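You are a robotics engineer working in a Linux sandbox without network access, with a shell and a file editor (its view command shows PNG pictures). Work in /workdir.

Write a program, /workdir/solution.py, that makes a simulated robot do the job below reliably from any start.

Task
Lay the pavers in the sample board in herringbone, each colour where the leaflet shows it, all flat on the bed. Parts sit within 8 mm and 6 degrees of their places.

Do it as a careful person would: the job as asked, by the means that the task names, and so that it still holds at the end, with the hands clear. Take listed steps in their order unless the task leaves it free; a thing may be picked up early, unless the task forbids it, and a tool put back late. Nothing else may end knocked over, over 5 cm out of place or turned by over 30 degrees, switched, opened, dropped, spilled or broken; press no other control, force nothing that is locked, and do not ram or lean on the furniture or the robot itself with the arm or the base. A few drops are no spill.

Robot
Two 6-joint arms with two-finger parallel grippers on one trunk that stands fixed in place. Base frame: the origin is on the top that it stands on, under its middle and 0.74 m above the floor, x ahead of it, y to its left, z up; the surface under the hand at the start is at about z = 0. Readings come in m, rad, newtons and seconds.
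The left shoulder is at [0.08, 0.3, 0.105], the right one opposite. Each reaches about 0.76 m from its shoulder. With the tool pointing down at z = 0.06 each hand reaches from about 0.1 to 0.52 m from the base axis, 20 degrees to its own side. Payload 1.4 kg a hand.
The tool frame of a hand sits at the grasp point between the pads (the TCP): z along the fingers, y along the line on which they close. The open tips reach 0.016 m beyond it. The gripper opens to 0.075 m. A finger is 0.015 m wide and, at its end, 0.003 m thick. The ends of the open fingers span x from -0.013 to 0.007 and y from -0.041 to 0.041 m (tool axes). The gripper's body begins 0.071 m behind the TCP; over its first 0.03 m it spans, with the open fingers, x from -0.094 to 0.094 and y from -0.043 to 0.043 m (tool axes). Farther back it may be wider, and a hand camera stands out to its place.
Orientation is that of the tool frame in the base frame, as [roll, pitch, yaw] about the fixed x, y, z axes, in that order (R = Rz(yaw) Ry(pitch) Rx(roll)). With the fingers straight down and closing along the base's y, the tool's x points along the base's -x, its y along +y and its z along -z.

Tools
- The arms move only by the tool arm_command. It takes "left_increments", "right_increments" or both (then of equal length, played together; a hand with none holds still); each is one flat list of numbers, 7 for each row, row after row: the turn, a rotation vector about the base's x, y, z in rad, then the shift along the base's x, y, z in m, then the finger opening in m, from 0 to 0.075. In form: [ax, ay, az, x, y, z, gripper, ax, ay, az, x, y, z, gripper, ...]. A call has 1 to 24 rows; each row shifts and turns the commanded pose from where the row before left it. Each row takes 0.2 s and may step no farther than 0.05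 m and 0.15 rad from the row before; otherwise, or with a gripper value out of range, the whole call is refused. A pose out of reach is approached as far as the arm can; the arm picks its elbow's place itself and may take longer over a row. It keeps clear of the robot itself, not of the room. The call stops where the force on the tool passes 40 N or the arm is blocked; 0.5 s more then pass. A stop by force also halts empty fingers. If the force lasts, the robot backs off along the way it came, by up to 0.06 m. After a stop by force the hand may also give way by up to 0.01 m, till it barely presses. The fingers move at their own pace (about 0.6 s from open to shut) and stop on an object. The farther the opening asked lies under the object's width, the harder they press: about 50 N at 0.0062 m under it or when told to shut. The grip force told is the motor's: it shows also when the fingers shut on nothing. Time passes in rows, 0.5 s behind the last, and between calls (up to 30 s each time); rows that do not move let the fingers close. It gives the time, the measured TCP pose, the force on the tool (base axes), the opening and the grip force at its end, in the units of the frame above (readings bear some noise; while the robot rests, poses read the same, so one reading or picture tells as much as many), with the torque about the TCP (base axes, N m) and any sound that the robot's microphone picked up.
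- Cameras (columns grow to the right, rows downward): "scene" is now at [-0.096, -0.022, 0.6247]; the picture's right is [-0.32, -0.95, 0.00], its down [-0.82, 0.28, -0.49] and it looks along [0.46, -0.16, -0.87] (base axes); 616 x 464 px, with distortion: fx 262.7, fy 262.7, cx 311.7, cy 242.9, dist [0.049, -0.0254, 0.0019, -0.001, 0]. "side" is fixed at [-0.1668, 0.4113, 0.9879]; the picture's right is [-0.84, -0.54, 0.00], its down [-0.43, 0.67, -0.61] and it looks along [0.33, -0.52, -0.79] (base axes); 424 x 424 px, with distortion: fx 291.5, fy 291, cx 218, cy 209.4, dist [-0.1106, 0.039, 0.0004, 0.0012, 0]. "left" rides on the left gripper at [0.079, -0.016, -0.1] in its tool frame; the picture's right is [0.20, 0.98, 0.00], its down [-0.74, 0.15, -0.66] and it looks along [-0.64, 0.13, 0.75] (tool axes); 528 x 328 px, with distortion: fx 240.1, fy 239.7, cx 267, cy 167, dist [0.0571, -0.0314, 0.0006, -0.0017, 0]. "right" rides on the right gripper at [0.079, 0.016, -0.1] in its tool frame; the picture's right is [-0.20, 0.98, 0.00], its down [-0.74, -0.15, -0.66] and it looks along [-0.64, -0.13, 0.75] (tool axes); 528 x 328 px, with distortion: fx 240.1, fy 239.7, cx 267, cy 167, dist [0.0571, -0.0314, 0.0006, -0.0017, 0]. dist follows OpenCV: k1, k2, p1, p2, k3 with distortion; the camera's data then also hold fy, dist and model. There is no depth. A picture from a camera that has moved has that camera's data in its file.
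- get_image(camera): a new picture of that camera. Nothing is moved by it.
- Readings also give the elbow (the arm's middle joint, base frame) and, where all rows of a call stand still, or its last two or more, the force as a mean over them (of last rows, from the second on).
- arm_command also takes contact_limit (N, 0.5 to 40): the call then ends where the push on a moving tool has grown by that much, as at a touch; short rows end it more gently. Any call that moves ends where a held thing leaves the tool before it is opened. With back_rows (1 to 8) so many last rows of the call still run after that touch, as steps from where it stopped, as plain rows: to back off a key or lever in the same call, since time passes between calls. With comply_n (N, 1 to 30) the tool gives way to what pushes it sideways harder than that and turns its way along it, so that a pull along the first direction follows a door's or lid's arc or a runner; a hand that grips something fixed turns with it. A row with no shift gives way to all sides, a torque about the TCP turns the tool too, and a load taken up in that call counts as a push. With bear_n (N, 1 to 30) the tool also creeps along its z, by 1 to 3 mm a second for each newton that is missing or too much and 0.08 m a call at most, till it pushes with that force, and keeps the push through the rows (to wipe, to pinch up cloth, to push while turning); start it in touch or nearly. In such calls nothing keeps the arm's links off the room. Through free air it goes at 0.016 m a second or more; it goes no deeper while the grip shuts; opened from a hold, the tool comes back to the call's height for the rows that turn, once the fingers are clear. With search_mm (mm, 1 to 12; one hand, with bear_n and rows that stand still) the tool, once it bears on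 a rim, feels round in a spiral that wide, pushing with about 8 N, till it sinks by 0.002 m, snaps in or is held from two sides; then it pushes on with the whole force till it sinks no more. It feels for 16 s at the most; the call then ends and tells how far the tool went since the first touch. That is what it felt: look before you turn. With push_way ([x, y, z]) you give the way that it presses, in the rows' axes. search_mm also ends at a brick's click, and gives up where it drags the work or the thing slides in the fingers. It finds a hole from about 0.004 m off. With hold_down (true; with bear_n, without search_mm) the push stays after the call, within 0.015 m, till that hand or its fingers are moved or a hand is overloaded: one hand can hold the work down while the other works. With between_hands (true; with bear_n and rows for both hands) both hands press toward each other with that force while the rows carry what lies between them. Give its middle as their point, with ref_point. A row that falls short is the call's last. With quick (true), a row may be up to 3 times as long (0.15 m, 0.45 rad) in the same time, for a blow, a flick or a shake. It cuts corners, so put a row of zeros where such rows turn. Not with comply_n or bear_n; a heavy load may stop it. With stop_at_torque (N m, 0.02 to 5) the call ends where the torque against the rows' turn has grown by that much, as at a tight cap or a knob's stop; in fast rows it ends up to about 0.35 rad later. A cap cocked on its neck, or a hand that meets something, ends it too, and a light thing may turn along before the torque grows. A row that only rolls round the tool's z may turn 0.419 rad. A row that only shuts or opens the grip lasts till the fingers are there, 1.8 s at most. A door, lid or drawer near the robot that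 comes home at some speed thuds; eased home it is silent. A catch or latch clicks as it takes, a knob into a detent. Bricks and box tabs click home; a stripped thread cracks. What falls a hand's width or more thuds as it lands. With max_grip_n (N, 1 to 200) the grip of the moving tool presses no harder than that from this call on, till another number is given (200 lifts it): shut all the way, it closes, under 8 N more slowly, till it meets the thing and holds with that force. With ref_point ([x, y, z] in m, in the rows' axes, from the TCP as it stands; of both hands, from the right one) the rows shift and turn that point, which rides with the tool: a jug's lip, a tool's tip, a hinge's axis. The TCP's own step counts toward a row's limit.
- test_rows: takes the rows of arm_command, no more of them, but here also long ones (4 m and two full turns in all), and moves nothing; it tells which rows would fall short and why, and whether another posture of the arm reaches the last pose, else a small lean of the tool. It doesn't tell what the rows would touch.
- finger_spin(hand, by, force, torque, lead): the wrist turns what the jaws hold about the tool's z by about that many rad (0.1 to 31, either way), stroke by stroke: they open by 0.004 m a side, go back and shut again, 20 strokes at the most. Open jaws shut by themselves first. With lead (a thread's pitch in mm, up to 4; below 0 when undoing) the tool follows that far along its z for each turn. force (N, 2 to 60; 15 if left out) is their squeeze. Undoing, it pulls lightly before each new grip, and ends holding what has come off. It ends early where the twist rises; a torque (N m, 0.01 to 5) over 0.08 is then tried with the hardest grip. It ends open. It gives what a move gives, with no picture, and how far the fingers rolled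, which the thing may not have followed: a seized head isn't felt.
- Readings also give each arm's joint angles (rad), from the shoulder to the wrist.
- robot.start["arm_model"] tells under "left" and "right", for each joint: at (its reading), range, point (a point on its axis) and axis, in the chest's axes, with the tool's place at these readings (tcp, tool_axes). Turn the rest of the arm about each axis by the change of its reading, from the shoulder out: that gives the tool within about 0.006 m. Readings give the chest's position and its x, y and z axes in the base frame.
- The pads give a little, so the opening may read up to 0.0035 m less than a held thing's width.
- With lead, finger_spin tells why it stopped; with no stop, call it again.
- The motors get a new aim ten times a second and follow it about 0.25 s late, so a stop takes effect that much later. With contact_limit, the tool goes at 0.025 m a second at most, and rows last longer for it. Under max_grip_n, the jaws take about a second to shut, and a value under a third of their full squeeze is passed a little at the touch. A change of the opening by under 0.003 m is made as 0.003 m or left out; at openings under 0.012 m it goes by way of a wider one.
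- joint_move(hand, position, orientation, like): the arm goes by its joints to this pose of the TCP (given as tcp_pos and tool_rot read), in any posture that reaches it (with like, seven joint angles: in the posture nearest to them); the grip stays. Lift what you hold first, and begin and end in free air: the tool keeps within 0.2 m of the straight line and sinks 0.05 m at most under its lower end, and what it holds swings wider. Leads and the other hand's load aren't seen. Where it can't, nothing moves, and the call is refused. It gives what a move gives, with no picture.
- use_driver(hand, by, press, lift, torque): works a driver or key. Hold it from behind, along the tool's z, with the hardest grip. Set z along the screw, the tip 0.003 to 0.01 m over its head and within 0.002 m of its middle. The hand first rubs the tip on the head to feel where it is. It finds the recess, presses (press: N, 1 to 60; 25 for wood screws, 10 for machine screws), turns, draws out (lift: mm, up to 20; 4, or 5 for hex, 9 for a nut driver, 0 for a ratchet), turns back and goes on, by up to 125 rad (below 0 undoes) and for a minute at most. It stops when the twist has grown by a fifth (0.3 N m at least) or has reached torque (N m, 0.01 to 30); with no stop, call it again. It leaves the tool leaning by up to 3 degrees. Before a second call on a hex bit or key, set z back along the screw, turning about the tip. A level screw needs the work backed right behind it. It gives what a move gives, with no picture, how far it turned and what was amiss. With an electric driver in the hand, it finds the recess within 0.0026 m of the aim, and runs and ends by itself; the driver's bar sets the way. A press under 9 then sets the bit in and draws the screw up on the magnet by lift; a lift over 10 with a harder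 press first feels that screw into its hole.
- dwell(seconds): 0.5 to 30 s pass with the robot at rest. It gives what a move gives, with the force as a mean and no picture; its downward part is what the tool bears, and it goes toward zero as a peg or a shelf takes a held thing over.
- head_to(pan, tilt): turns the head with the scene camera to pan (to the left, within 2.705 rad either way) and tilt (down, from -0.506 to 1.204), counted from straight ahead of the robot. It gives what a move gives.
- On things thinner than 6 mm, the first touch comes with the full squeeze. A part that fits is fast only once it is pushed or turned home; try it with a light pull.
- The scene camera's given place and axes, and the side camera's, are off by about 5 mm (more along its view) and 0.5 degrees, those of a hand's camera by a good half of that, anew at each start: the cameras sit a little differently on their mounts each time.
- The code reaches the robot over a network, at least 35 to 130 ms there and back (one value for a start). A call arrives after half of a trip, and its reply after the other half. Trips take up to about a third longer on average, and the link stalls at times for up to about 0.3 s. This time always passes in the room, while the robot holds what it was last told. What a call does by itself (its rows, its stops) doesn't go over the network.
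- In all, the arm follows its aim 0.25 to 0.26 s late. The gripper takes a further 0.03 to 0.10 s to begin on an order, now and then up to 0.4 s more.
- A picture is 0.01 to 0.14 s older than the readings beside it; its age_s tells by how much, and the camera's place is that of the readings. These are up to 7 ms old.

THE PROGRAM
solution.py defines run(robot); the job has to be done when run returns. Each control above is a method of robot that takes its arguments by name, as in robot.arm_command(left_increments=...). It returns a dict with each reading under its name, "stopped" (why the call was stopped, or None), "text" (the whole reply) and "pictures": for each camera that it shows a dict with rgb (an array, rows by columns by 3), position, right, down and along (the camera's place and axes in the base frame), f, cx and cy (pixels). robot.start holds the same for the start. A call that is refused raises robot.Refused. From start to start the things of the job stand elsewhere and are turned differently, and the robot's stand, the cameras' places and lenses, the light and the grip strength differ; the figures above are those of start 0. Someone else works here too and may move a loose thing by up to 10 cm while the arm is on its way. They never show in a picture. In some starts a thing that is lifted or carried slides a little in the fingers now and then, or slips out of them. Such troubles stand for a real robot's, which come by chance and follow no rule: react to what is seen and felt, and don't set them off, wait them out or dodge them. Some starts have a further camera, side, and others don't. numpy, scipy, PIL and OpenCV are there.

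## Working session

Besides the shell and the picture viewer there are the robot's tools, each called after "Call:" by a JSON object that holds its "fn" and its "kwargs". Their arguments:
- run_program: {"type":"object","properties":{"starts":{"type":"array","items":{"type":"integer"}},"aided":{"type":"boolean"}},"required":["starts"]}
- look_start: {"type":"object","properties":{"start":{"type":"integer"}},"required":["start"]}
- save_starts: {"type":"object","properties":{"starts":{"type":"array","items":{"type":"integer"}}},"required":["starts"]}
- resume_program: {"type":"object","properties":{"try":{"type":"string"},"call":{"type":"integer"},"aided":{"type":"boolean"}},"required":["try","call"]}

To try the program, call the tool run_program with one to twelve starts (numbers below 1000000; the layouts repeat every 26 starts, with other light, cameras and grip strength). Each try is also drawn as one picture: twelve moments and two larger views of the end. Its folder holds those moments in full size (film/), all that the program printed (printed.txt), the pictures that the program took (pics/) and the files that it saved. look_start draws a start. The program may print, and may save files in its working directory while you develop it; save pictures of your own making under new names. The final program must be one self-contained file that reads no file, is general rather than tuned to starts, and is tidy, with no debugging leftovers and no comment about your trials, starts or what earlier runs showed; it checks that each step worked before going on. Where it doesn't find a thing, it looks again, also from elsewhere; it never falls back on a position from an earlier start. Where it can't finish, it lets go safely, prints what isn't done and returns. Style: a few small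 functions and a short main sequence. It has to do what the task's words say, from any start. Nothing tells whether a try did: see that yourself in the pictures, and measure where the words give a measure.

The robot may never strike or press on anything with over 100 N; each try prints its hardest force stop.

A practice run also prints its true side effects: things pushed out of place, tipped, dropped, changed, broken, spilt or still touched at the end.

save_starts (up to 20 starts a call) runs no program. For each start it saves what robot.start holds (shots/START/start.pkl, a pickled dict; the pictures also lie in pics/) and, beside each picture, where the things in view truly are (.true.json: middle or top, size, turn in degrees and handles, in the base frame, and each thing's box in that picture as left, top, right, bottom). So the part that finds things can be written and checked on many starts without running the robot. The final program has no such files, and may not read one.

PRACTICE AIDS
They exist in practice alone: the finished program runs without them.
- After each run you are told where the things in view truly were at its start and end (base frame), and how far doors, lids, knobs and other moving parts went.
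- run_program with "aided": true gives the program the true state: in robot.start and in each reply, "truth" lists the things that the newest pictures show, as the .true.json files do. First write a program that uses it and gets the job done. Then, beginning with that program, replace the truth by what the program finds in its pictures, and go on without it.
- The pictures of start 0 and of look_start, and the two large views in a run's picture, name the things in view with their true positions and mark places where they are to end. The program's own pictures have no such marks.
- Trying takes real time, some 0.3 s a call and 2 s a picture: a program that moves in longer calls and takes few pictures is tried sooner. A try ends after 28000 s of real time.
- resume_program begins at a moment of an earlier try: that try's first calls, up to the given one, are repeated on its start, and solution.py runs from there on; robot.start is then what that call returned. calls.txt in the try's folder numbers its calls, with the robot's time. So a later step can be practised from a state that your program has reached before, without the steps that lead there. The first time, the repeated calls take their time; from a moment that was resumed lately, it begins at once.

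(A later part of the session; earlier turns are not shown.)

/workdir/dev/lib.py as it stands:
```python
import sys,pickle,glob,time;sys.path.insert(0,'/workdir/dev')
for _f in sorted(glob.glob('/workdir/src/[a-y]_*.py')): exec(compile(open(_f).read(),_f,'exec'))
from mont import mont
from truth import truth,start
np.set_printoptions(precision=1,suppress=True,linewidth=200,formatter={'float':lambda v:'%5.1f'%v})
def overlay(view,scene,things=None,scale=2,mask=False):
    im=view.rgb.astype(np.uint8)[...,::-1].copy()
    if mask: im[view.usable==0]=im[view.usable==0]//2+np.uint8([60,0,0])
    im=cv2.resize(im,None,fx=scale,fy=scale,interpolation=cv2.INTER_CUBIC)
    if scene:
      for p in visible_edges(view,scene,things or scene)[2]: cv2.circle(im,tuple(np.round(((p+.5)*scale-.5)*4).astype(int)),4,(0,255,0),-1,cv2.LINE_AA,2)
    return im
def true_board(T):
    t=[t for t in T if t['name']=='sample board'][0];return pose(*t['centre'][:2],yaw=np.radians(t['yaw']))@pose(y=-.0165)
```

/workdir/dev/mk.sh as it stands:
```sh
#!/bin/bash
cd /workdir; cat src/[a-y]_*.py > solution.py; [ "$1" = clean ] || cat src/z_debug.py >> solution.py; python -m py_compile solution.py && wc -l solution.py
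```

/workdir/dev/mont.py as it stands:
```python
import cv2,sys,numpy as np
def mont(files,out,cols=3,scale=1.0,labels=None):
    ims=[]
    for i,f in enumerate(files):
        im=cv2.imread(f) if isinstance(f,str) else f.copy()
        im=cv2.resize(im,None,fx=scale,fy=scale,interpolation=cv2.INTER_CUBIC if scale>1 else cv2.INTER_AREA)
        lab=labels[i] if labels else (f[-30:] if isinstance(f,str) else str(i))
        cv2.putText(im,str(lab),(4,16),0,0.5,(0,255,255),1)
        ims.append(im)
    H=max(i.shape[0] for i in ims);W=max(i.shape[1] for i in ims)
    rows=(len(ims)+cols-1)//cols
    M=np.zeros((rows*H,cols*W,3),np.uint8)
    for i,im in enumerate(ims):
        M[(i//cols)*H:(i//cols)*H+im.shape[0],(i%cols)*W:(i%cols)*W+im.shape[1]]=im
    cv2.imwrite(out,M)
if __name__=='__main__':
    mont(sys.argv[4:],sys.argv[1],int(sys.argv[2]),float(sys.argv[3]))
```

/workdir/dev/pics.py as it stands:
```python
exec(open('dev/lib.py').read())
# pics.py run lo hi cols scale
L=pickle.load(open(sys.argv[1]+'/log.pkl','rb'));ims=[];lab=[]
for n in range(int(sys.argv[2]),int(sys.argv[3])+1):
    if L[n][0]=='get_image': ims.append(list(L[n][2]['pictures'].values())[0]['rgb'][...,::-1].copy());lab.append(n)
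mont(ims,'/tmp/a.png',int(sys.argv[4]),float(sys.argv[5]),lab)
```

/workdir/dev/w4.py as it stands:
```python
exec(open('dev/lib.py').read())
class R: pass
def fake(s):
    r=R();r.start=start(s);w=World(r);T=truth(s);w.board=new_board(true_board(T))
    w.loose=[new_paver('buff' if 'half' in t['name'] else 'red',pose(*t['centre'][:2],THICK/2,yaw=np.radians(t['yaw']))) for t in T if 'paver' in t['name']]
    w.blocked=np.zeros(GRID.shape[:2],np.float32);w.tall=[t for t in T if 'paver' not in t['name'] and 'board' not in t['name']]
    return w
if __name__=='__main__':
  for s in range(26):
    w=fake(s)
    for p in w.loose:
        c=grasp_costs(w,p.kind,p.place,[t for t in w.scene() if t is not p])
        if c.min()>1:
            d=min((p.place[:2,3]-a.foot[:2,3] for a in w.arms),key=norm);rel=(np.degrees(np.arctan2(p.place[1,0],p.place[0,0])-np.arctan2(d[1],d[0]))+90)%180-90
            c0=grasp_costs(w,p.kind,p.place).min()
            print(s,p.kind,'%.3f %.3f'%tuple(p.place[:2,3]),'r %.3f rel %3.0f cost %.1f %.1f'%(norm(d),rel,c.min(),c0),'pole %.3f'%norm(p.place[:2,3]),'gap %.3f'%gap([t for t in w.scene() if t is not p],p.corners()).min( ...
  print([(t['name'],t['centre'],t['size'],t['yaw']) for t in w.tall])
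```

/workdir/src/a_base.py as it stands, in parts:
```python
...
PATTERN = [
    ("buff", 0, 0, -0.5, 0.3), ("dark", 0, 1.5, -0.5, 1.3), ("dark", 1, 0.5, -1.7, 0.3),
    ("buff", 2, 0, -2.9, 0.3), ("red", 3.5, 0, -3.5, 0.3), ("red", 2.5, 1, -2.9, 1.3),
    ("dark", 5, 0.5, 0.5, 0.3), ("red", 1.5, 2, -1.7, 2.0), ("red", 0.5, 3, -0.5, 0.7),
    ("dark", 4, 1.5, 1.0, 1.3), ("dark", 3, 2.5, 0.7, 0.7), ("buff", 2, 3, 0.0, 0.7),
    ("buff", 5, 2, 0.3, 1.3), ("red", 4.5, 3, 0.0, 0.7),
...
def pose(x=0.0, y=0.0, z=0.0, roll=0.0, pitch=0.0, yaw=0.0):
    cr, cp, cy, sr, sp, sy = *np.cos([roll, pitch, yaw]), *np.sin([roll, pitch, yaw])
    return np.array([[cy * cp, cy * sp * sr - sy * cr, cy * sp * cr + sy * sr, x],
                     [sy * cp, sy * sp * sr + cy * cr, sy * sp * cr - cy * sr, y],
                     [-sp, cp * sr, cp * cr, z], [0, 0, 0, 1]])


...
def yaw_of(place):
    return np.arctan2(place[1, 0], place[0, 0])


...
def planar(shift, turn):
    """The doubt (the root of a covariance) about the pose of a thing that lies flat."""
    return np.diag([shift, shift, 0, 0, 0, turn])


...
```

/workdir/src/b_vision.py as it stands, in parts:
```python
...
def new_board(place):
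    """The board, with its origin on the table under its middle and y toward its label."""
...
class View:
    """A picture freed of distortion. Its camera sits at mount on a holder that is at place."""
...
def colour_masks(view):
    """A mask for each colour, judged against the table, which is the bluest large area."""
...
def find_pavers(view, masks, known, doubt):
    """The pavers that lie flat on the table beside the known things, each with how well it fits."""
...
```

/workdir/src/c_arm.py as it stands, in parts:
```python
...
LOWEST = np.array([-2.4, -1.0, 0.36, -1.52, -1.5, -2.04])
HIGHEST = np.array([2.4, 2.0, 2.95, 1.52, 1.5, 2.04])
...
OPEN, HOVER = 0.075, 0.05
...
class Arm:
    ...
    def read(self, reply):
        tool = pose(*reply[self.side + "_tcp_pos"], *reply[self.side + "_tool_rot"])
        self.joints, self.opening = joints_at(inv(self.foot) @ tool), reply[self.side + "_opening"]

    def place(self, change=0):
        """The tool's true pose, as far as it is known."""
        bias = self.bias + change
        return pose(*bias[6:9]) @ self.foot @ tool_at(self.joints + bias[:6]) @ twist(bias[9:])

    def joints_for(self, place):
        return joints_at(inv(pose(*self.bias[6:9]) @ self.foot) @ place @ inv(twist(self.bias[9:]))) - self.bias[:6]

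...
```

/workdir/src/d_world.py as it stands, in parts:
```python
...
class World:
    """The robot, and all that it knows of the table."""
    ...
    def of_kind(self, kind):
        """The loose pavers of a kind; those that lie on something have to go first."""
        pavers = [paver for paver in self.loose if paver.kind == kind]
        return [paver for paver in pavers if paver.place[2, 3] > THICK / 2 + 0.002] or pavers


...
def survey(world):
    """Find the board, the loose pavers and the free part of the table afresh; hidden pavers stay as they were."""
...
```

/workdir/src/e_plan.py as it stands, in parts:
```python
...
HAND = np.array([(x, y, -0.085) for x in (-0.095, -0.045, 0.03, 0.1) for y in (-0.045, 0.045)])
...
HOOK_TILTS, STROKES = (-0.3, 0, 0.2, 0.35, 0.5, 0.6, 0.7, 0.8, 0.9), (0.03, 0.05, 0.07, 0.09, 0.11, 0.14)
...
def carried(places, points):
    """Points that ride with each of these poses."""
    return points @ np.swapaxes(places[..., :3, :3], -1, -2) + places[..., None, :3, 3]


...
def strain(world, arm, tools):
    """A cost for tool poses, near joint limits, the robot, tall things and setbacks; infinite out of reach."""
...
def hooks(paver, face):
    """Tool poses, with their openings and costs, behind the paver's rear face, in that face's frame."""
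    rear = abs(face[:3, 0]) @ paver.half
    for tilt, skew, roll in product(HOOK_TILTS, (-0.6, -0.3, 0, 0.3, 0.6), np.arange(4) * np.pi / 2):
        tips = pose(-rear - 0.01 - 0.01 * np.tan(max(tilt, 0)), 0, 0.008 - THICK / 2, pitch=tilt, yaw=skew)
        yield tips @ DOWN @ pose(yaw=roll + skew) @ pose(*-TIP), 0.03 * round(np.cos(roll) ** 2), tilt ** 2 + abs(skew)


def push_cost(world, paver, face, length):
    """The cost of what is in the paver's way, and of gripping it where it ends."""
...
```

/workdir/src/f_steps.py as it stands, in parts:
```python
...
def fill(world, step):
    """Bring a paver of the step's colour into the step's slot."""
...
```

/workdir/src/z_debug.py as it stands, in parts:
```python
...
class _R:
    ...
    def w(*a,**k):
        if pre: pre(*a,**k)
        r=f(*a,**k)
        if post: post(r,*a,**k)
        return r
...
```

```bash
cd /workdir; time python dev/w7.py 2
```

```text
0 red ['(0.561 0.102) inf strain 0.0 0.0 left tilt 40 op 0 len 90'] 0.1
0 red ['(0.533 -0.602) inf strain 0.0 0.0 right tilt 46 op 0 len 90'] 0.1
0 buff ['(0.400 -0.772) inf strain 0.0 0.0 right tilt 40 op 0 len 70'] 0.3
0 buff ['(0.504 -0.691) inf strain 0.5 0.0 right tilt 40 op 0 len 140'] 0.2
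1 red ['(0.577 -0.532) inf strain 0.0 0.0 right tilt 40 op 0 len 70'] 0.2
1 buff ['(0.510 -0.707) inf strain 3.0 0.0 right tilt 52 op 0 len 140', '(0.483 -0.570) 2.2 strain 0.0 0.0 right tilt 29 op 30 len 30'] 0.1
2 red ['(0.518 0.039) inf strain 0.0 0.0 left tilt 29 op 0 len 30'] 0.2
2 red ['(0.529 -0.542) inf strain 0.0 0.0 right tilt 40 op 0 len 30', '(0.520 -0.513) 5.3 strain 0.0 0.0 right tilt 34 op 0 len 70'] 0.1
2 red ['(0.327 -0.779) inf strain 0.0 0.0 right tilt 46 op 0 len 90'] 0.2
2 red ['(0.566 -0.689) inf strain 0.3 0.0 right tilt 46 op 0 len 110', '(0.483 -0.617) inf strain 0.0 0.0 right tilt 29 op 0 len 110'] 0.8
3 red ['(0.589 -0.341) inf strain 0.0 0.0 right tilt 29 op 0 len 50'] 0.1
3 red ['(0.596 0.304) inf strain 0.0 0.0 left tilt 34 op 0 len 70'] 0.1
4 red ['(0.572 -0.277) 2.1 strain 0.0 0.0 right tilt 29 op 0 len 30'] 0.1
4 buff ['(0.552 0.513) inf strain 0.1 0.0 left tilt 34 op 0 len 90'] 0.2
5 buff ['(0.586 0.142) inf strain 0.0 0.0 left tilt 34 op 0 len 30'] 0.3
5 red ['(0.607 0.002) inf strain 0.2 0.4 left tilt 46 op 0 len 90'] 0.5
5 buff ['(0.510 -0.732) inf strain 0.4 0.5 right tilt 52 op 0 len 30', '(0.481 -0.724) inf strain 0.6 0.0 right tilt 40 op 0 len 30', '(0.452 -0.716) 2.0 strain 2.0 0.0 right tilt 34 op 0 len 70'] 0.4
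6 red ['(0.583 0.283) inf strain 0.0 0.0 left tilt 29 op 0 len 30'] 0.2
7 red ['(0.166 -0.333) inf strain 1.0 1.5 right tilt 17 op 0 len 140'] 0.0
7 red ['(0.592 0.383) inf strain 0.0 0.0 left tilt 40 op 0 len 50', '(0.561 0.344) 2.6 strain 0.1 0.0 left tilt 29 op 30 len 30'] 0.1
8 red ['(0.560 -0.558) inf strain 0.1 0.0 right tilt 29 op 0 len 50', '(0.522 -0.526) inf strain 0.0 0.0 right tilt 17 op 30 len 50'] 1.9
8 red ['(0.604 0.133) inf strain 0.0 0.0 left tilt 46 op 0 len 90'] 0.1
9 red ['(0.591 0.096) inf strain 0.0 0.0 left tilt 34 op 0 len 140'] 0.2
9 red ['(0.577 -0.570) inf strain 0.0 0.0 right tilt 34 op 0 len 90'] 0.8
10 red ['(0.120 0.166) inf strain 1.9 0.0 right tilt 29 op 30 len 50'] 0.0
10 red ['(0.519 -0.094) inf strain 0.0 0.0 right tilt 20 op 0 len 90'] 0.1
10 red ['(0.366 0.720) inf strain 0.0 0.0 left tilt 34 op 0 len 50'] 0.1
10 buff ['(0.467 0.625) inf strain 0.0 0.0 left tilt 34 op 0 len 50'] 0.2
10 buff ['(0.598 -0.235) inf strain 0.0 0.0 right tilt 29 op 0 len 50'] 0.2
10 red ['(0.674 0.492) inf strain 0.2 0.5 left tilt 52 op 0 len 110'] 0.7
11 red ['(0.570 -0.539) inf strain 0.0 0.0 right tilt 34 op 0 len 50', '(0.522 -0.524) 2.5 strain 0.0 0.0 right tilt 29 op 30 len 30'] 1.6
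11 red ['(0.419 -0.747) inf strain 0.1 0.0 right tilt 40 op 0 len 140'] 0.1
12 red ['(0.542 0.694) inf strain 0.2 0.3 left tilt 52 op 0 len 70', '(0.512 0.631) inf strain 1.6 0.0 left tilt 29 op 30 len 140'] 1.3
13 red ['(0.519 0.541) inf strain 0.0 0.0 left tilt 40 op 0 len 50'] 0.2
13 red ['(0.305 0.793) inf strain 0.0 0.0 left tilt 34 op 0 len 90'] 0.7
13 red ['(0.643 0.592) inf strain 0.0 0.0 left tilt 52 op 0 len 140', '(0.526 0.516) inf strain 0.0 0.0 left tilt 29 op 30 len 70', '(0.467 0.478) 2.1 strain 0.0 0.0 left tilt 17 op 0 len 30'] 1.7
14 red ['(0.570 -0.264) inf strain 0.0 0.0 right tilt 29 op 0 len 50'] 0.1
14 buff ['(0.544 0.595) inf strain 0.1 0.0 left tilt 29 op 0 len 50', '(0.507 0.562) 6.0 strain 0.0 0.0 left tilt 29 op 30 len 70'] 1.2
15 buff ['(0.570 -0.358) 2.2 strain 0.0 0.0 right tilt 20 op 0 len 30'] 0.1
16 buff ['(0.484 0.658) inf strain 0.1 0.0 left tilt 40 op 0 len 90'] 0.2
17 red ['(0.557 0.439) inf strain 0.0 0.0 left tilt 20 op 0 len 30', '(0.529 0.429) inf strain 0.0 0.0 left tilt 17 op 30 len 140'] 0.4
18 buff ['(0.608 -0.244) inf strain 0.0 0.0 right tilt 29 op 0 len 70'] 0.1
19 red ['(0.594 0.277) inf strain 0.0 0.0 left tilt 29 op 0 len 50'] 0.1
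19 red ['(0.569 0.496) inf strain 0.0 0.0 left tilt 46 op 0 len 90'] 0.1
20 red ['(0.425 0.719) inf strain 0.0 0.0 left tilt 46 op 0 len 90'] 1.2
20 red ['(0.622 -0.048) inf strain 0.3 0.2 left tilt 52 op 0 len 30', '(0.592 -0.043) inf strain 0.2 0.4 left tilt 46 op 0 len 70', '(0.523 -0.032) inf strain 0.0 0.0 right tilt 40 op 0 len 140'] 0.2
20 red ['(0.555 0.673) inf strain 0.0 0.0 left tilt 46 op 0 len 140'] 0.2
21 buff ['(0.411 0.711) inf strain 0.0 0.0 left tilt 34 op 0 len 50'] 0.2
22 red ['(0.573 0.444) inf strain 0.2 0.0 left tilt 34 op 0 len 50'] 0.1
22 red ['(0.599 -0.233) inf strain 0.5 0.0 right tilt 46 op 0 len 110'] 0.2
23 red ['(0.064 0.145) 2.6 strain 1.6 0.7 left tilt 29 op 0 len 140'] 0.0
23 red ['(0.492 -0.730) inf strain 0.0 0.0 right tilt 40 op 0 len 140'] 0.5
24 buff ['(0.431 -0.792) inf strain 0.2 0.3 right tilt 40 op 0 len 50', '(0.418 -0.744) inf strain 0.0 0.0 right tilt 40 op 0 len 110'] 0.1
25 buff ['(0.483 -0.647) inf strain 0.0 0.0 right tilt 46 op 0 len 90'] 0.2
25 red ['(0.617 -0.607) inf strain 0.1 0.0 right tilt 46 op 0 len 70', '(0.552 -0.581) inf strain 0.1 0.0 right tilt 29 op 0 len 90'] 2.0
real	1m1.740s
user	0m59.791s
sys	0m0.201s
```

```bash
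cd /workdir; ls runs/018_start5 | grep -v ^ov; cat runs/018_start5/printed.txt | cut -c1-1500; cp -r src dev/src_018
cat > dev/replay.py <<'E'
"""replay.py run srcdir [ncalls] -> /tmp/w_run.pkl : state of the world when the log (or ncalls) ends"""
import sys,pickle,glob,time
run_,src=sys.argv[1:3];N=int(sys.argv[3]) if len(sys.argv)>3 else 10**9
for _f in sorted(glob.glob(src+'/[a-y]_*.py')): exec(compile(open(_f).read(),_f,'exec'))
L=pickle.load(open(f'runs/{run_}/log.pkl','rb'))
class End(BaseException): pass
class Rb:
    class Refused(Exception): pass
    def __init__(s): s.start=L[0][2];s.i=0
    def __getattr__(s,n):
        def f(**k):
            s.i+=1
            if s.i>=min(len(L),N): raise End
            assert L[s.i][0]==n,(s.i,n,L[s.i][0])
            return L[s.i][2]
        return f
r=Rb();w=World(r)
try:
    survey(w)
    for st in PATTERN: fill(w,st)
except (End,GiveUp) as e: print('end',r.i,repr(e))
w.robot=None
for a in w.arms: a.robot=None
pickle.dump(w,open(f'/tmp/w_{run_}.pkl','wb'))
E
(time python dev/replay.py 018_start5 dev/src_018) 2>&1 | tail -5 & (python dev/replay.py 018_start0 dev/src_018 2>&1 | tail -3); wait
```

```text
align.pkl
calls.txt
clear0024.png
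film
film.png
log.pkl
pics
printed.txt
solution.py
trace.txt
Not done: no buff paver is within reach; 12 of 14 pavers are laid.
cpu 64; 24:survey 14 + 0; 630:push; 649:recover True
AssertionError: (251, 'get_image', 'arm_command')

real	0m30.516s
user	0m30.212s
sys	0m0.381s
end 808 GiveUp('no buff paver is within reach')
```

```bash
cd /workdir; cat > /tmp/d.py <<'E'
exec(open('dev/lib.py').read())
w=pickle.load(open('/tmp/w_018_start0.pkl','rb'))
for p in w.loose: print(p.kind,p.place[:3,3]*1e3,np.degrees(yaw_of(p.place)))
arm=w.arms[1];print(np.degrees(arm.bias[:6]),arm.bias[6:9]*1e3,arm.bias[9:12]*1e3,np.degrees(arm.bias[12:]))
for paver in w.of_kind('buff'):
  for yaw in np.arange(4)*np.pi/2:
    face=pose(yaw=yaw);tools,op,sl=zip(*hooks(paver,face))
    T=paver.place@face@np.array(tools)
    both=np.array([T,pose(z=HOVER)@T]);j=arm.joints_for(both);hand=carried(T,HAND)
    margin=np.minimum(j-LOWEST,HIGHEST-j).min((0,-1));ok=hand[...,2].min(-1)>.033
    print(np.degrees(yaw_of(paver.place@face)),[round(push_cost(w,paver,face,l),1) for l in STROKES],strain(w,arm,T).min(),margin[ok].max(),np.degrees(j[:,np.where(ok,margin,-9).argmax()]))
E
python /tmp/d.py
```

```text
red [ 54.1 -124.1  12.5] 63.72783642401079
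buff [524.6 -702.9  12.5] 10.471780320445445
[  1.3  -0.4   0.1  -1.9  -0.5   2.9] [ -3.9 -12.2  -0.5] [  0.8  -0.2  -0.6] [  0.4   0.1  -0.3]
10.471780320445445 [np.float64(6.8), np.float64(7.1), np.float64(7.5), np.float64(7.9), np.float64(8.2), np.float64(8.8)] inf -0.1212470663090281 [[-42.1  73.5  13.7  78.7   5.8  47.4]
 [-42.1  68.6  13.7  83.6   5.8  47.4]]
100.47178032044543 [np.float64(6.0), np.float64(5.7), np.float64(5.5), np.float64(5.3), np.float64(5.1), np.float64(4.8)] inf -0.10684606812989728 [[-37.9  51.8  74.4  12.9 -32.0 -123.0]
 [-37.9  47.9  69.6  21.6 -32.0 -123.0]]
-169.52821967955455 [np.float64(6.1), np.float64(5.9), np.float64(5.8), np.float64(5.6), np.float64(5.5), np.float64(1.2)] inf -0.1212470663090281 [[-36.4  75.2  13.7  82.2   3.1  42.3]
 [-36.4  70.8  13.7  86.6   3.1  42.3]]
-79.52821967955457 [np.float64(6.9), np.float64(7.3), np.float64(7.7), np.float64(8.1), np.float64(8.5), np.float64(9.1)] inf -0.1212470663090281 [[-37.1  74.1  13.7  85.5 -14.3 -45.7]
 [-37.1  69.5  13.7  90.1 -14.3 -45.7]]
```

```bash
cd /workdir; grep -v -e '  align' -e '  go' -e lower -e '  feel' runs/018_start19/trace.txt | awk '$1>560' | cut -c1-210 | head -120
```

```text
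 570  768.5 picked hold [ -0.6  -0.7   1.7  -0.2  -9.2  -0.3] tips [ -1.1   0.5   3.1] bias [ -0.3  -0.3   0.1  -0.2   0.1   3.2] [  1.6   5.6  -1.3]
 574  775.6 !! slid [ -4.7  -1.3]
 602  807.6 tamp True 0.8 [2.6, -1.6, 2.2] true(0.342,0.036,0.025,91,tilt 0)
 602  807.6 laid True -1.3,-2.6,0.2 | -1.2,-2.3,0.2 | -1.6,1.5,-0.7 | -3.6,1.0,-0.1 | -3.0,2.4,-0.3 | 0.7,0.4,-0.2 | -0.4,-0.4,0.7 | -1.8,-0.7,-0.1 miss 2.8
 602  807.6 ==== FILL 9 ('red', 0.5, 3, -0.5, 0.7)
 603  807.6   test []
 604  807.6   test []
 604  807.6 pick left red(0.193,0.382,0.013,-1) lean 0.15 q [ 21.0  -5.3 133.8  59.3   2.9 -24.9]
 617  825.7 picked hold [ -0.2  -0.5   1.8  -0.0   8.6  -0.4] tips [ -1.1   0.5   3.1] bias [ -0.3  -0.3   0.1  -0.1  -0.2   3.3] [  1.0   5.6  -0.7]
 642  858.4 tamp True 0.2 [-0.1, -1.0, 4.8] true(0.290,0.084,0.025,-88,tilt 0)
 642  858.4 laid True 0.3,-2.5,-0.0 | 0.5,-0.1,0.3 | -0.4,1.7,-0.6 | -3.1,0.7,-0.1 | -2.8,2.3,-0.4 | 1.1,0.3,-0.1 | -0.4,-0.4,0.7 | -1.5,0.1,-0.0 | 1.8,-1.0,0.4 miss 2.5
 642  858.4 ==== FILL 10 ('dark', 4, 1.5, 1.0, 1.3)
 643  858.4   test []
 644  858.4   test []
 644  858.4 !! push
 644  858.4 push left dark(0.568,0.493,0.013,165) to [485.5 514.1] tilt 40 0.0 q [ 27.4  56.3  57.0  34.3 -25.2  52.2]
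 666  890.6 fallen 0.91 dark(0.496,0.513,0.013,164) tilt 0 true(0.492,0.517,0.013,-15,tilt 0) 0
 666  890.6 !! recover True
 667  890.6   test []
 668  890.6   test []
 668  890.6 pick left dark(0.496,0.513,0.013,-16) lean -0.30 q [ 27.2  44.1  64.1  58.6 -11.6 -45.3]
 688  918.6 picked hold [  1.1  -0.5   5.9  -1.5 -14.2   0.4] tips [ -1.1   0.5   3.1] bias [ -0.3  -0.2   0.2  -0.1  -0.6   3.7] [  1.3   4.3  -0.7]
 700  937.3 relay
 704  946.4   test []
 705  946.4   test []
 705  946.4 pick right dark(0.160,-0.089,0.013,-1) lean -0.15 q [ 62.6  -3.8 128.8  50.4  -7.6 -62.3]
 719  966.6 picked hold [ -1.1   0.6   4.0  -0.3  -8.8   0.2] tips [  0.0  -0.6   0.7] bias [ -0.1  -0.6   0.8   0.1  -0.2  -0.8] [  3.3  -1.1  -0.5]
 752 1004.6 tamp True 0.1 [0.9, 0.6, 7.7] true(0.372,-0.094,0.025,1,tilt 0)
 752 1004.6 laid True 0.4,-2.7,-0.1 | 0.5,-0.1,0.3 | -2.1,1.7,0.1 | -3.9,0.7,-0.1 | -2.5,1.9,-1.2 | 0.7,0.9,-0.1 | -0.6,0.4,0.9 | -1.2,0.3,-0.1 | 1.8,-1.0,0.4 | -0.4,1.6,0.2 miss 1.5
 752 1004.6 ==== FILL 11 ('dark', 3, 2.5, 0.7, 0.7)
 753 1004.6   test []
 754 1004.6   test ["row 13, 14 (row 13: the arm would meet the robot's body; short by 0.021 m and 0.0 rad; another postu"]
 754 1004.6 refused
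 755 1004.6   test []
 756 1004.6   test ["row 13, 14, 15, 16 (row 13: the arm would meet the robot's body; short by 0.052 m and 0.0 rad; no cl"]
 756 1004.6 refused
 757 1004.6   test []
 758 1004.6   test []
 758 1004.6 !! push
 758 1004.6 push right dark(0.151,-0.225,0.013,-45) to [119.2 -193.7] tilt 17 0.03 q [ -1.6  -0.4 134.1  62.4   2.6 -42.3]
 776 1028.6 fallen 0.28 dark(0.060,-0.246,0.013,-92) tilt 0 true(0.130,-0.191,0.013,137,tilt 0) 0
 779 1034.0 fallen 0.80 dark(0.124,-0.192,0.024,-43) tilt 10 true(0.130,-0.191,0.013,137,tilt 0) 0
 779 1034.0 !! recover True
 782 1045.9   test ['row 17, 18 (row 17: the arm would meet the other arm; short by 0.014 m and 0.0 rad; another posture ']
 783 1045.9   test []
 783 1045.9 refused
 784 1045.9   test []
 785 1045.9   test ["row 17, 18, 19, 20 (row 17: the arm would meet the robot's body; short by 0.026 m and 0.0 rad; anoth"]
 785 1045.9 refused
 786 1045.9   test []
 787 1045.9   test []
 787 1045.9 !! push
 787 1045.9 push right dark(0.124,-0.192,0.024,-43) to [ 32.5 -107.0] tilt 17 0.0 q [ 26.2   7.7 129.5  66.0   9.5  23.2]
 798 1064.9 !! right hand row 5 (row 5: the arm would meet the robot's body; short by 0.003 m and 0.0 rad)
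 803 1069.5 fallen 0.83 dark(0.122,-0.187,0.026,-42) tilt 3 true(0.126,-0.185,0.013,139,tilt 0) 0
 803 1069.5 !! recover True
 806 1081.3   test []
 807 1081.3   test ["row 17, 19 (row 17: the arm would meet the robot's body; short by 0.019 m and 0.0 rad; another postu"]
 807 1081.3 refused
 808 1081.3   test []
 809 1081.3   test ["row 13, 14, 15, 16 (row 13: the arm would meet the robot's body; short by 0.023 m and 0.0 rad; no cl"]
 809 1081.3 refused
 810 1081.3   test ["row 17, 18, 19, 20 (row 17: the arm would meet the robot's body; short by 0.016 m and 0.0 rad; anoth"]
 811 1081.3   test []
 811 1081.3 refused
 812 1081.3   test ["row 13, 14, 15, 16 (row 13: the arm would meet the robot's body; short by 0.019 m and 0.0 rad; anoth"]
 813 1081.3   test []
 813 1081.3 refused
 814 1081.3   test []
 815 1081.3   test ['row 17, 18, 19, 20 (row 17: the arm would meet the other arm; short by 0.029 m and 0.0 rad; no clear']
 815 1081.3 refused
 816 1081.3   test ['row 17 (row 17: the arm would meet the other arm; short by 0.035 m and 0.0 rad; another posture of t']
 817 1081.3   test ["row 17, 19 (row 17: the arm would meet the robot's body; short by 0.035 m and 0.0 rad; another postu"]
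 817 1081.3 refused
 818 1081.3   test []
 819 1081.3   test []
 819 1081.3 !! push
 819 1081.3 push right dark(0.122,-0.187,0.026,-42) to [ 28.5 -104.2] tilt 17 0.03 q [ 36.4 -16.5 140.9  67.8  12.0 104.6]
 832 1110.5 !! right hand row 6 (row 6: the arm would meet the robot's body; short by 0.006 m and 0.017 rad)
 837 1115.8 fallen 0.20 dark(0.078,-0.159,0.038,-37) tilt 0 true(0.079,-0.154,0.013,145,tilt 0) 0
 840 1121.8 fallen 0.46 dark(0.080,-0.162,0.037,-32) tilt 27 true(0.079,-0.154,0.013,145,tilt 0) 0
 842 1121.8 fallen 0.42 dark(0.079,-0.162,0.037,-33) tilt 31 true(0.079,-0.154,0.013,145,tilt 0) 0
 842 1121.8 !! recover False
 865 1162.3 !! survey 5 + 10
 865 1162.3 board(0.369,-0.018,0.000,-89) dark(-0.116,0.356,0.013,90) buff(0.108,0.031,0.013,1) dark(0.080,-0.154,0.013,144) buff(0.488,-0.480,0.013,27) red(-0.009,-0.091,0.013,123)
 867 1175.8   test []
 868 1175.8   test []
 868 1175.8 !! push
 868 1175.8 push left dark(-0.116,0.356,0.013,90) to [-71.4 356.5] tilt 40 0.0 q [131.6 -17.6 156.2  22.5  36.3 -51.1]
 878 1192.0 fallen 0.00 dark(-0.124,0.239,0.013,104) tilt 0 true(0.109,0.030,0.013,1,tilt 0) 0
 880 1192.0 fallen 0.00 dark(-0.124,0.239,0.013,104) tilt 0 true(0.109,0.030,0.013,1,tilt 0) 0
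 882 1192.0 fallen 0.00 dark(-0.124,0.239,0.013,104) tilt 0 true(0.109,0.030,0.013,1,tilt 0) 0
 882 1192.0 !! recover False
 906 1236.0 !! survey 6 + 10
 906 1236.0 board(0.369,-0.018,0.000,-89) dark(-0.117,0.244,0.013,90) dark(-0.117,-0.224,0.013,90) buff(0.108,0.031,0.013,1) dark(0.080,-0.155,0.013,144) buff(0.488,-0.481,0.013,28) red(-0.008,-0.092,0.013,123)
 907 1236.0   test ["row 13, 14, 15, 16, 17, 18, 19, 20 (row 13: the arm would meet the robot's body; short by 0.047 m an"]
 908 1236.0   test []
 908 1236.0 refused
 910 1253.5   test []
 911 1253.5   test []
 911 1253.5 !! push
 911 1253.5 push left dark(-0.117,0.244,0.013,90) to [-71.6 243.6] tilt 34 0.0 q [-132.7 -16.0 151.8  27.7 -30.3  44.0]
 922 1270.3 fallen 0.01 dark(0.017,0.262,0.013,73) tilt 0 true(0.109,0.030,0.013,1,tilt 0) 0
 924 1270.3 fallen 0.06 dark(0.017,0.262,0.013,73) tilt 0 true(0.109,0.030,0.013,1,tilt 0) 0
 926 1270.3 fallen 0.00 dark(-0.073,0.151,0.013,78) tilt 0 true(0.109,0.030,0.013,1,tilt 0) 0
 926 1270.3 !! recover False
 950 1314.7 !! survey 7 + 10
 950 1314.7 board(0.369,-0.018,0.000,-89) dark(-0.117,0.242,0.013,90) dark(-0.117,0.361,0.013,90) buff(0.108,0.031,0.013,0) red(-0.009,-0.092,0.013,123) dark(0.080,-0.154,0.013,144) buff(0.488,-0.480,0.013,27) 
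 952 1328.9   test []
 953 1328.9   test []
 953 1328.9 pick left dark(-0.117,0.361,0.013,90) lean 0.60 q [132.9  16.0 123.0  67.9  22.6 -40.4]
 957 1340.8 !! pick failed
 962 1344.2 fallen 0.10 dark(-0.237,0.360,0.013,90) tilt 0 true(0.109,0.030,0.013,1,tilt 0) 0
 964 1344.2 fallen 0.10 dark(-0.239,0.359,0.013,90) tilt 0 true(0.109,0.030,0.013,1,tilt 0) 0
 966 1344.2 fallen 0.08 dark(-0.239,0.358,0.013,90) tilt 0 true(0.109,0.030,0.013,1,tilt 0) 0
 966 1344.2 !! recover False
 990 1390.8 !! survey 7 + 10
 990 1390.8 board(0.369,-0.018,0.000,-89) buff(0.109,0.031,0.013,1) red(-0.009,-0.091,0.013,123) dark(0.080,-0.154,0.013,144) buff(0.489,-0.481,0.013,28) dark(-0.117,-0.362,0.013,90) dark(-0.117,0.242,0.013,90)
 991 1390.8   test []
 992 1390.8   test []
```

```bash
cd /workdir; grep -A1 survey runs/018_start19/trace.txt | head -2 | cut -c1-900;  grep -e fallen -e 'pick ' -e recover runs/018_start19/trace.txt | head -30 | cut -c1-160; python dev/pics.py 018_start19 770 780 3 0.8
```

```text
  24   32.5 !! survey 14 + 0
  24   32.5 board(0.369,-0.018,0.000,-89) buff(0.183,-0.019,0.013,8) buff(0.110,0.028,0.013,1) red(0.042,-0.125,0.013,121) red(0.439,-0.242,0.013,11) red(0.151,0.173,0.013,6) buff(0.311,0.248,0.013,51) dark(0.595,0.276,0.013,14) dark(0.421,-0.351,0.013,164) red(0.294,0.532,0.013,-1) dark(0.568,0.493,0.013,165) dark(0.275,-0.311,0.013,29) buff(0.490,-0.482,0.013,27) dark(0.169,-0.434,0.013,71) red(0.193,0.382,0.013,-1)
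  26   32.5 pick left buff(0.183,-0.019,0.013,8) lean -0.15 q [-66.7  18.5 103.8  55.5   8.3  74.9]
  74  109.5 pick right dark(0.275,-0.311,0.013,29) lean -0.00 q [  2.2  -0.0 126.8  53.2  -0.0  27.2]
 104  154.2 pick left dark(0.159,-0.121,0.013,-45) lean -0.15 q [-75.9  39.2  72.6  61.2   4.3  28.3]
 109  165.9 !! pick failed
 114  169.4 fallen 0.84 dark(0.151,-0.225,0.013,-45) tilt 0 true(0.161,-0.220,0.013,135,tilt 0) 0
 114  169.4 !! recover True
 119  183.4 pick right dark(0.421,-0.351,0.013,-16) lean -0.00 q [ -8.4  31.2  85.8  62.1  -0.5  -7.0]
 150  227.2 pick left dark(0.160,-0.090,0.013,-179) lean -0.00 q [-80.6  32.5  85.6  62.0   0.4 -101.2]
 203  300.1 pick right dark(0.169,-0.434,0.013,-109) lean -0.00 q [-61.9 -12.9 137.5  54.9  -0.4 -46.5]
 233  347.5 pick left dark(0.161,-0.089,0.013,1) lean -0.30 q [-77.3  31.0  85.4  60.3  16.9  74.8]
 275  400.4 pick left buff(0.311,0.248,0.013,51) lean -0.30 q [-15.2  -2.5 127.3  48.5  15.7  62.3]
 334  465.8 pick right red(0.439,-0.242,0.013,11) lean -0.30 q [  9.4  19.4 102.7  40.4  -0.1   2.0]
 398  540.2 pick left red(0.294,0.532,0.013,-1) lean -0.30 q [ 46.7  10.0 114.5  43.9 -12.6 -49.6]
 473  634.6 fallen 0.83 dark(0.543,0.268,0.013,15) tilt 0 true(0.541,0.267,0.013,15,tilt 0) 0
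 473  634.6 !! recover True
 475  634.6 pick left dark(0.543,0.268,0.013,15) lean -0.30 q [ -4.7  42.5  67.2  53.8   6.0  15.6]
 505  684.2 pick right dark(0.160,-0.088,0.013,-0) lean -0.15 q [ 62.9  -3.3 128.4  50.0  -7.6 -62.1]
 557  748.8 pick left red(0.151,0.173,0.013,6) lean -0.15 q [-51.5 -22.4 142.1  55.6   7.3  54.1]
 604  807.6 pick left red(0.193,0.382,0.013,-1) lean 0.15 q [ 21.0  -5.3 133.8  59.3   2.9 -24.9]
 666  890.6 fallen 0.91 dark(0.496,0.513,0.013,164) tilt 0 true(0.492,0.517,0.013,-15,tilt 0) 0
 666  890.6 !! recover True
 668  890.6 pick left dark(0.496,0.513,0.013,-16) lean -0.30 q [ 27.2  44.1  64.1  58.6 -11.6 -45.3]
 705  946.4 pick right dark(0.160,-0.089,0.013,-1) lean -0.15 q [ 62.6  -3.8 128.8  50.4  -7.6 -62.3]
 776 1028.6 fallen 0.28 dark(0.060,-0.246,0.013,-92) tilt 0 true(0.130,-0.191,0.013,137,tilt 0) 0
 779 1034.0 fallen 0.80 dark(0.124,-0.192,0.024,-43) tilt 10 true(0.130,-0.191,0.013,137,tilt 0) 0
 779 1034.0 !! recover True
 803 1069.5 fallen 0.83 dark(0.122,-0.187,0.026,-42) tilt 3 true(0.126,-0.185,0.013,139,tilt 0) 0
 803 1069.5 !! recover True
 837 1115.8 fallen 0.20 dark(0.078,-0.159,0.038,-37) tilt 0 true(0.079,-0.154,0.013,145,tilt 0) 0
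 840 1121.8 fallen 0.46 dark(0.080,-0.162,0.037,-32) tilt 27 true(0.079,-0.154,0.013,145,tilt 0) 0Traceback (most recent call last):
  File "/workdir/dev/pics.py", line 3, in <module>
    L=pickle.load(open(sys.argv[1]+'/log.pkl','rb'));ims=[];lab=[]
                  ~~~~^^^^^^^^^^^^^^^^^^^^^^^^^^^^^
FileNotFoundError: [Errno 2] No such file or directory: '018_start19/log.pkl'
```

View /tmp/a.png

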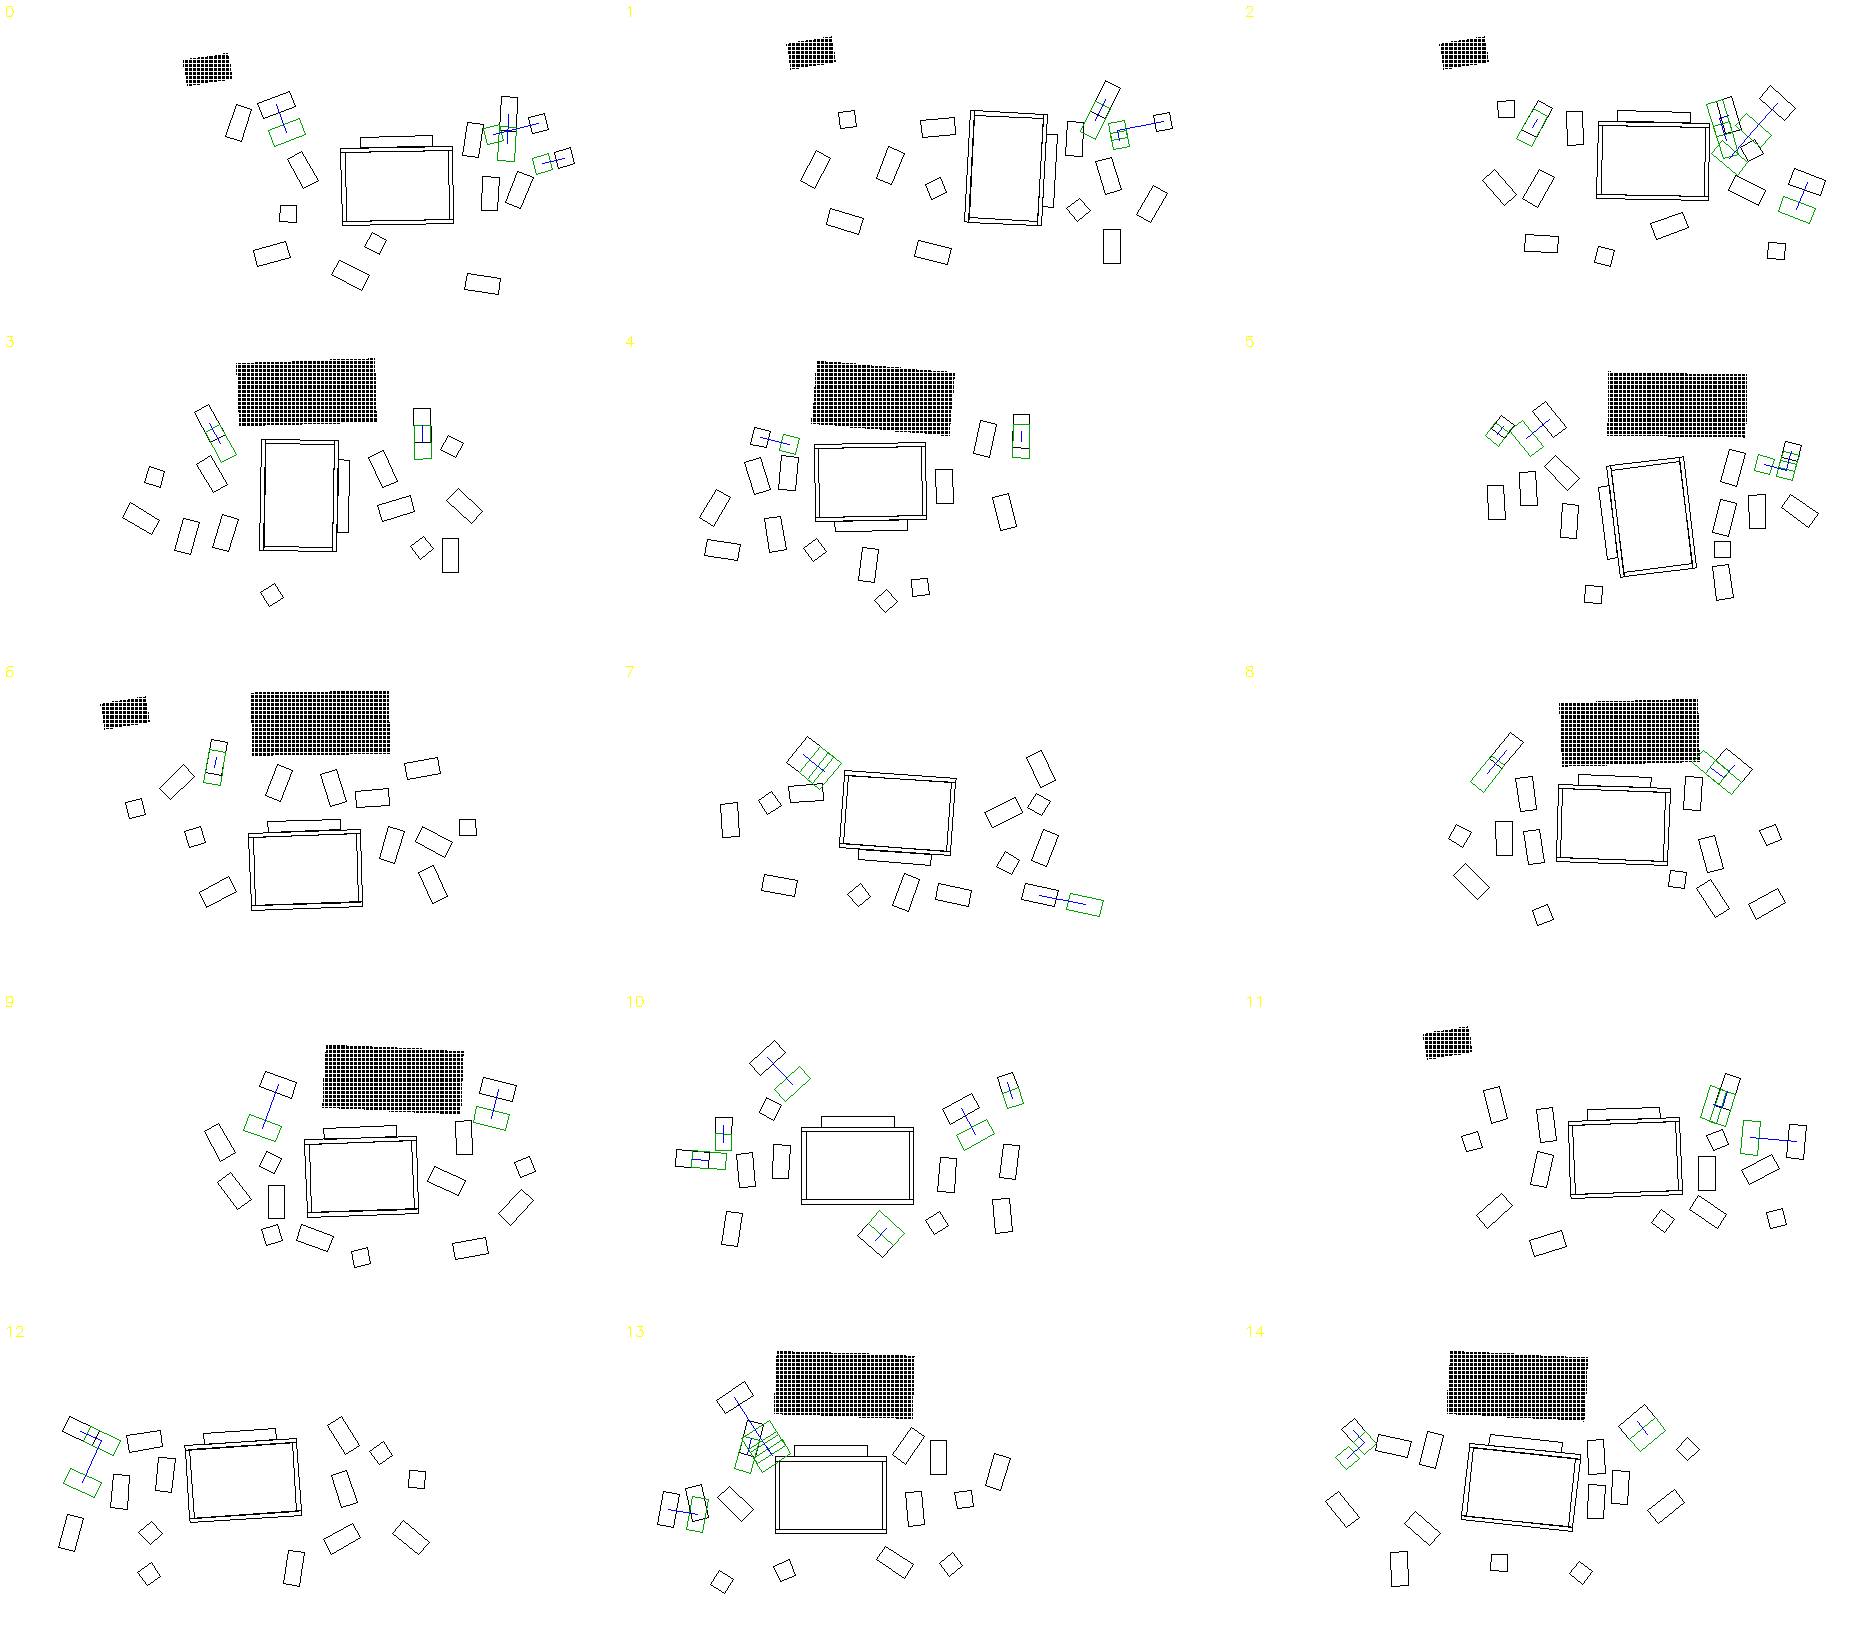

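```bash
cd /workdir; cat > /tmp/d.py <<'E'
exec(open('dev/lib.py').read())
L=pickle.load(open('runs/018_start19/log.pkl','rb'));ims=[]
board=new_board(pose(.369,-.018,yaw=np.radians(-89)))
for i in range(885,907):
    if L[i][0]=='get_image':
        v=View(L[i][2]['pictures']['scene']);m=colour_masks(v)
        f=find_pavers(v,m,[board],planar(.005,.1))
        bad=[p for p in f if p.place[0,3]<-.05]
        print(i,[(p.kind,np.round(p.place[:2,3]*1e3),round(f[p],2)) for p in bad])
        if bad: ims.append(overlay(v,bad,scale=1.5));ims.append(cv2.resize(np.uint8(np.dstack([m['table'],m['dark'],m['red']])*255),None,fx=1.5,fy=1.5))
mont(ims[:4],'/tmp/a.png',2,1)
E
python /tmp/d.py
```

```text
889 []
892 [('dark', array([-117.0, 338.0]), np.float64(0.48)), ('dark', array([-117.0, 202.0]), np.float64(0.43)), ('dark', array([-117.0, 250.0]), np.float64(0.93))]
895 []
900 []
903 [('dark', array([-117.0, -395.0]), np.float64(0.57)), ('dark', array([-117.0, -353.0]), 0), ('dark', array([-118.0, -314.0]), 0), ('dark', array([-118.0, -274.0]), 0), ('dark', array([-117.0, -222.0]), np.float64(0.92)), ('dark', array([-118.0, -166.0]), np.float64(0.57))]
906 []
```

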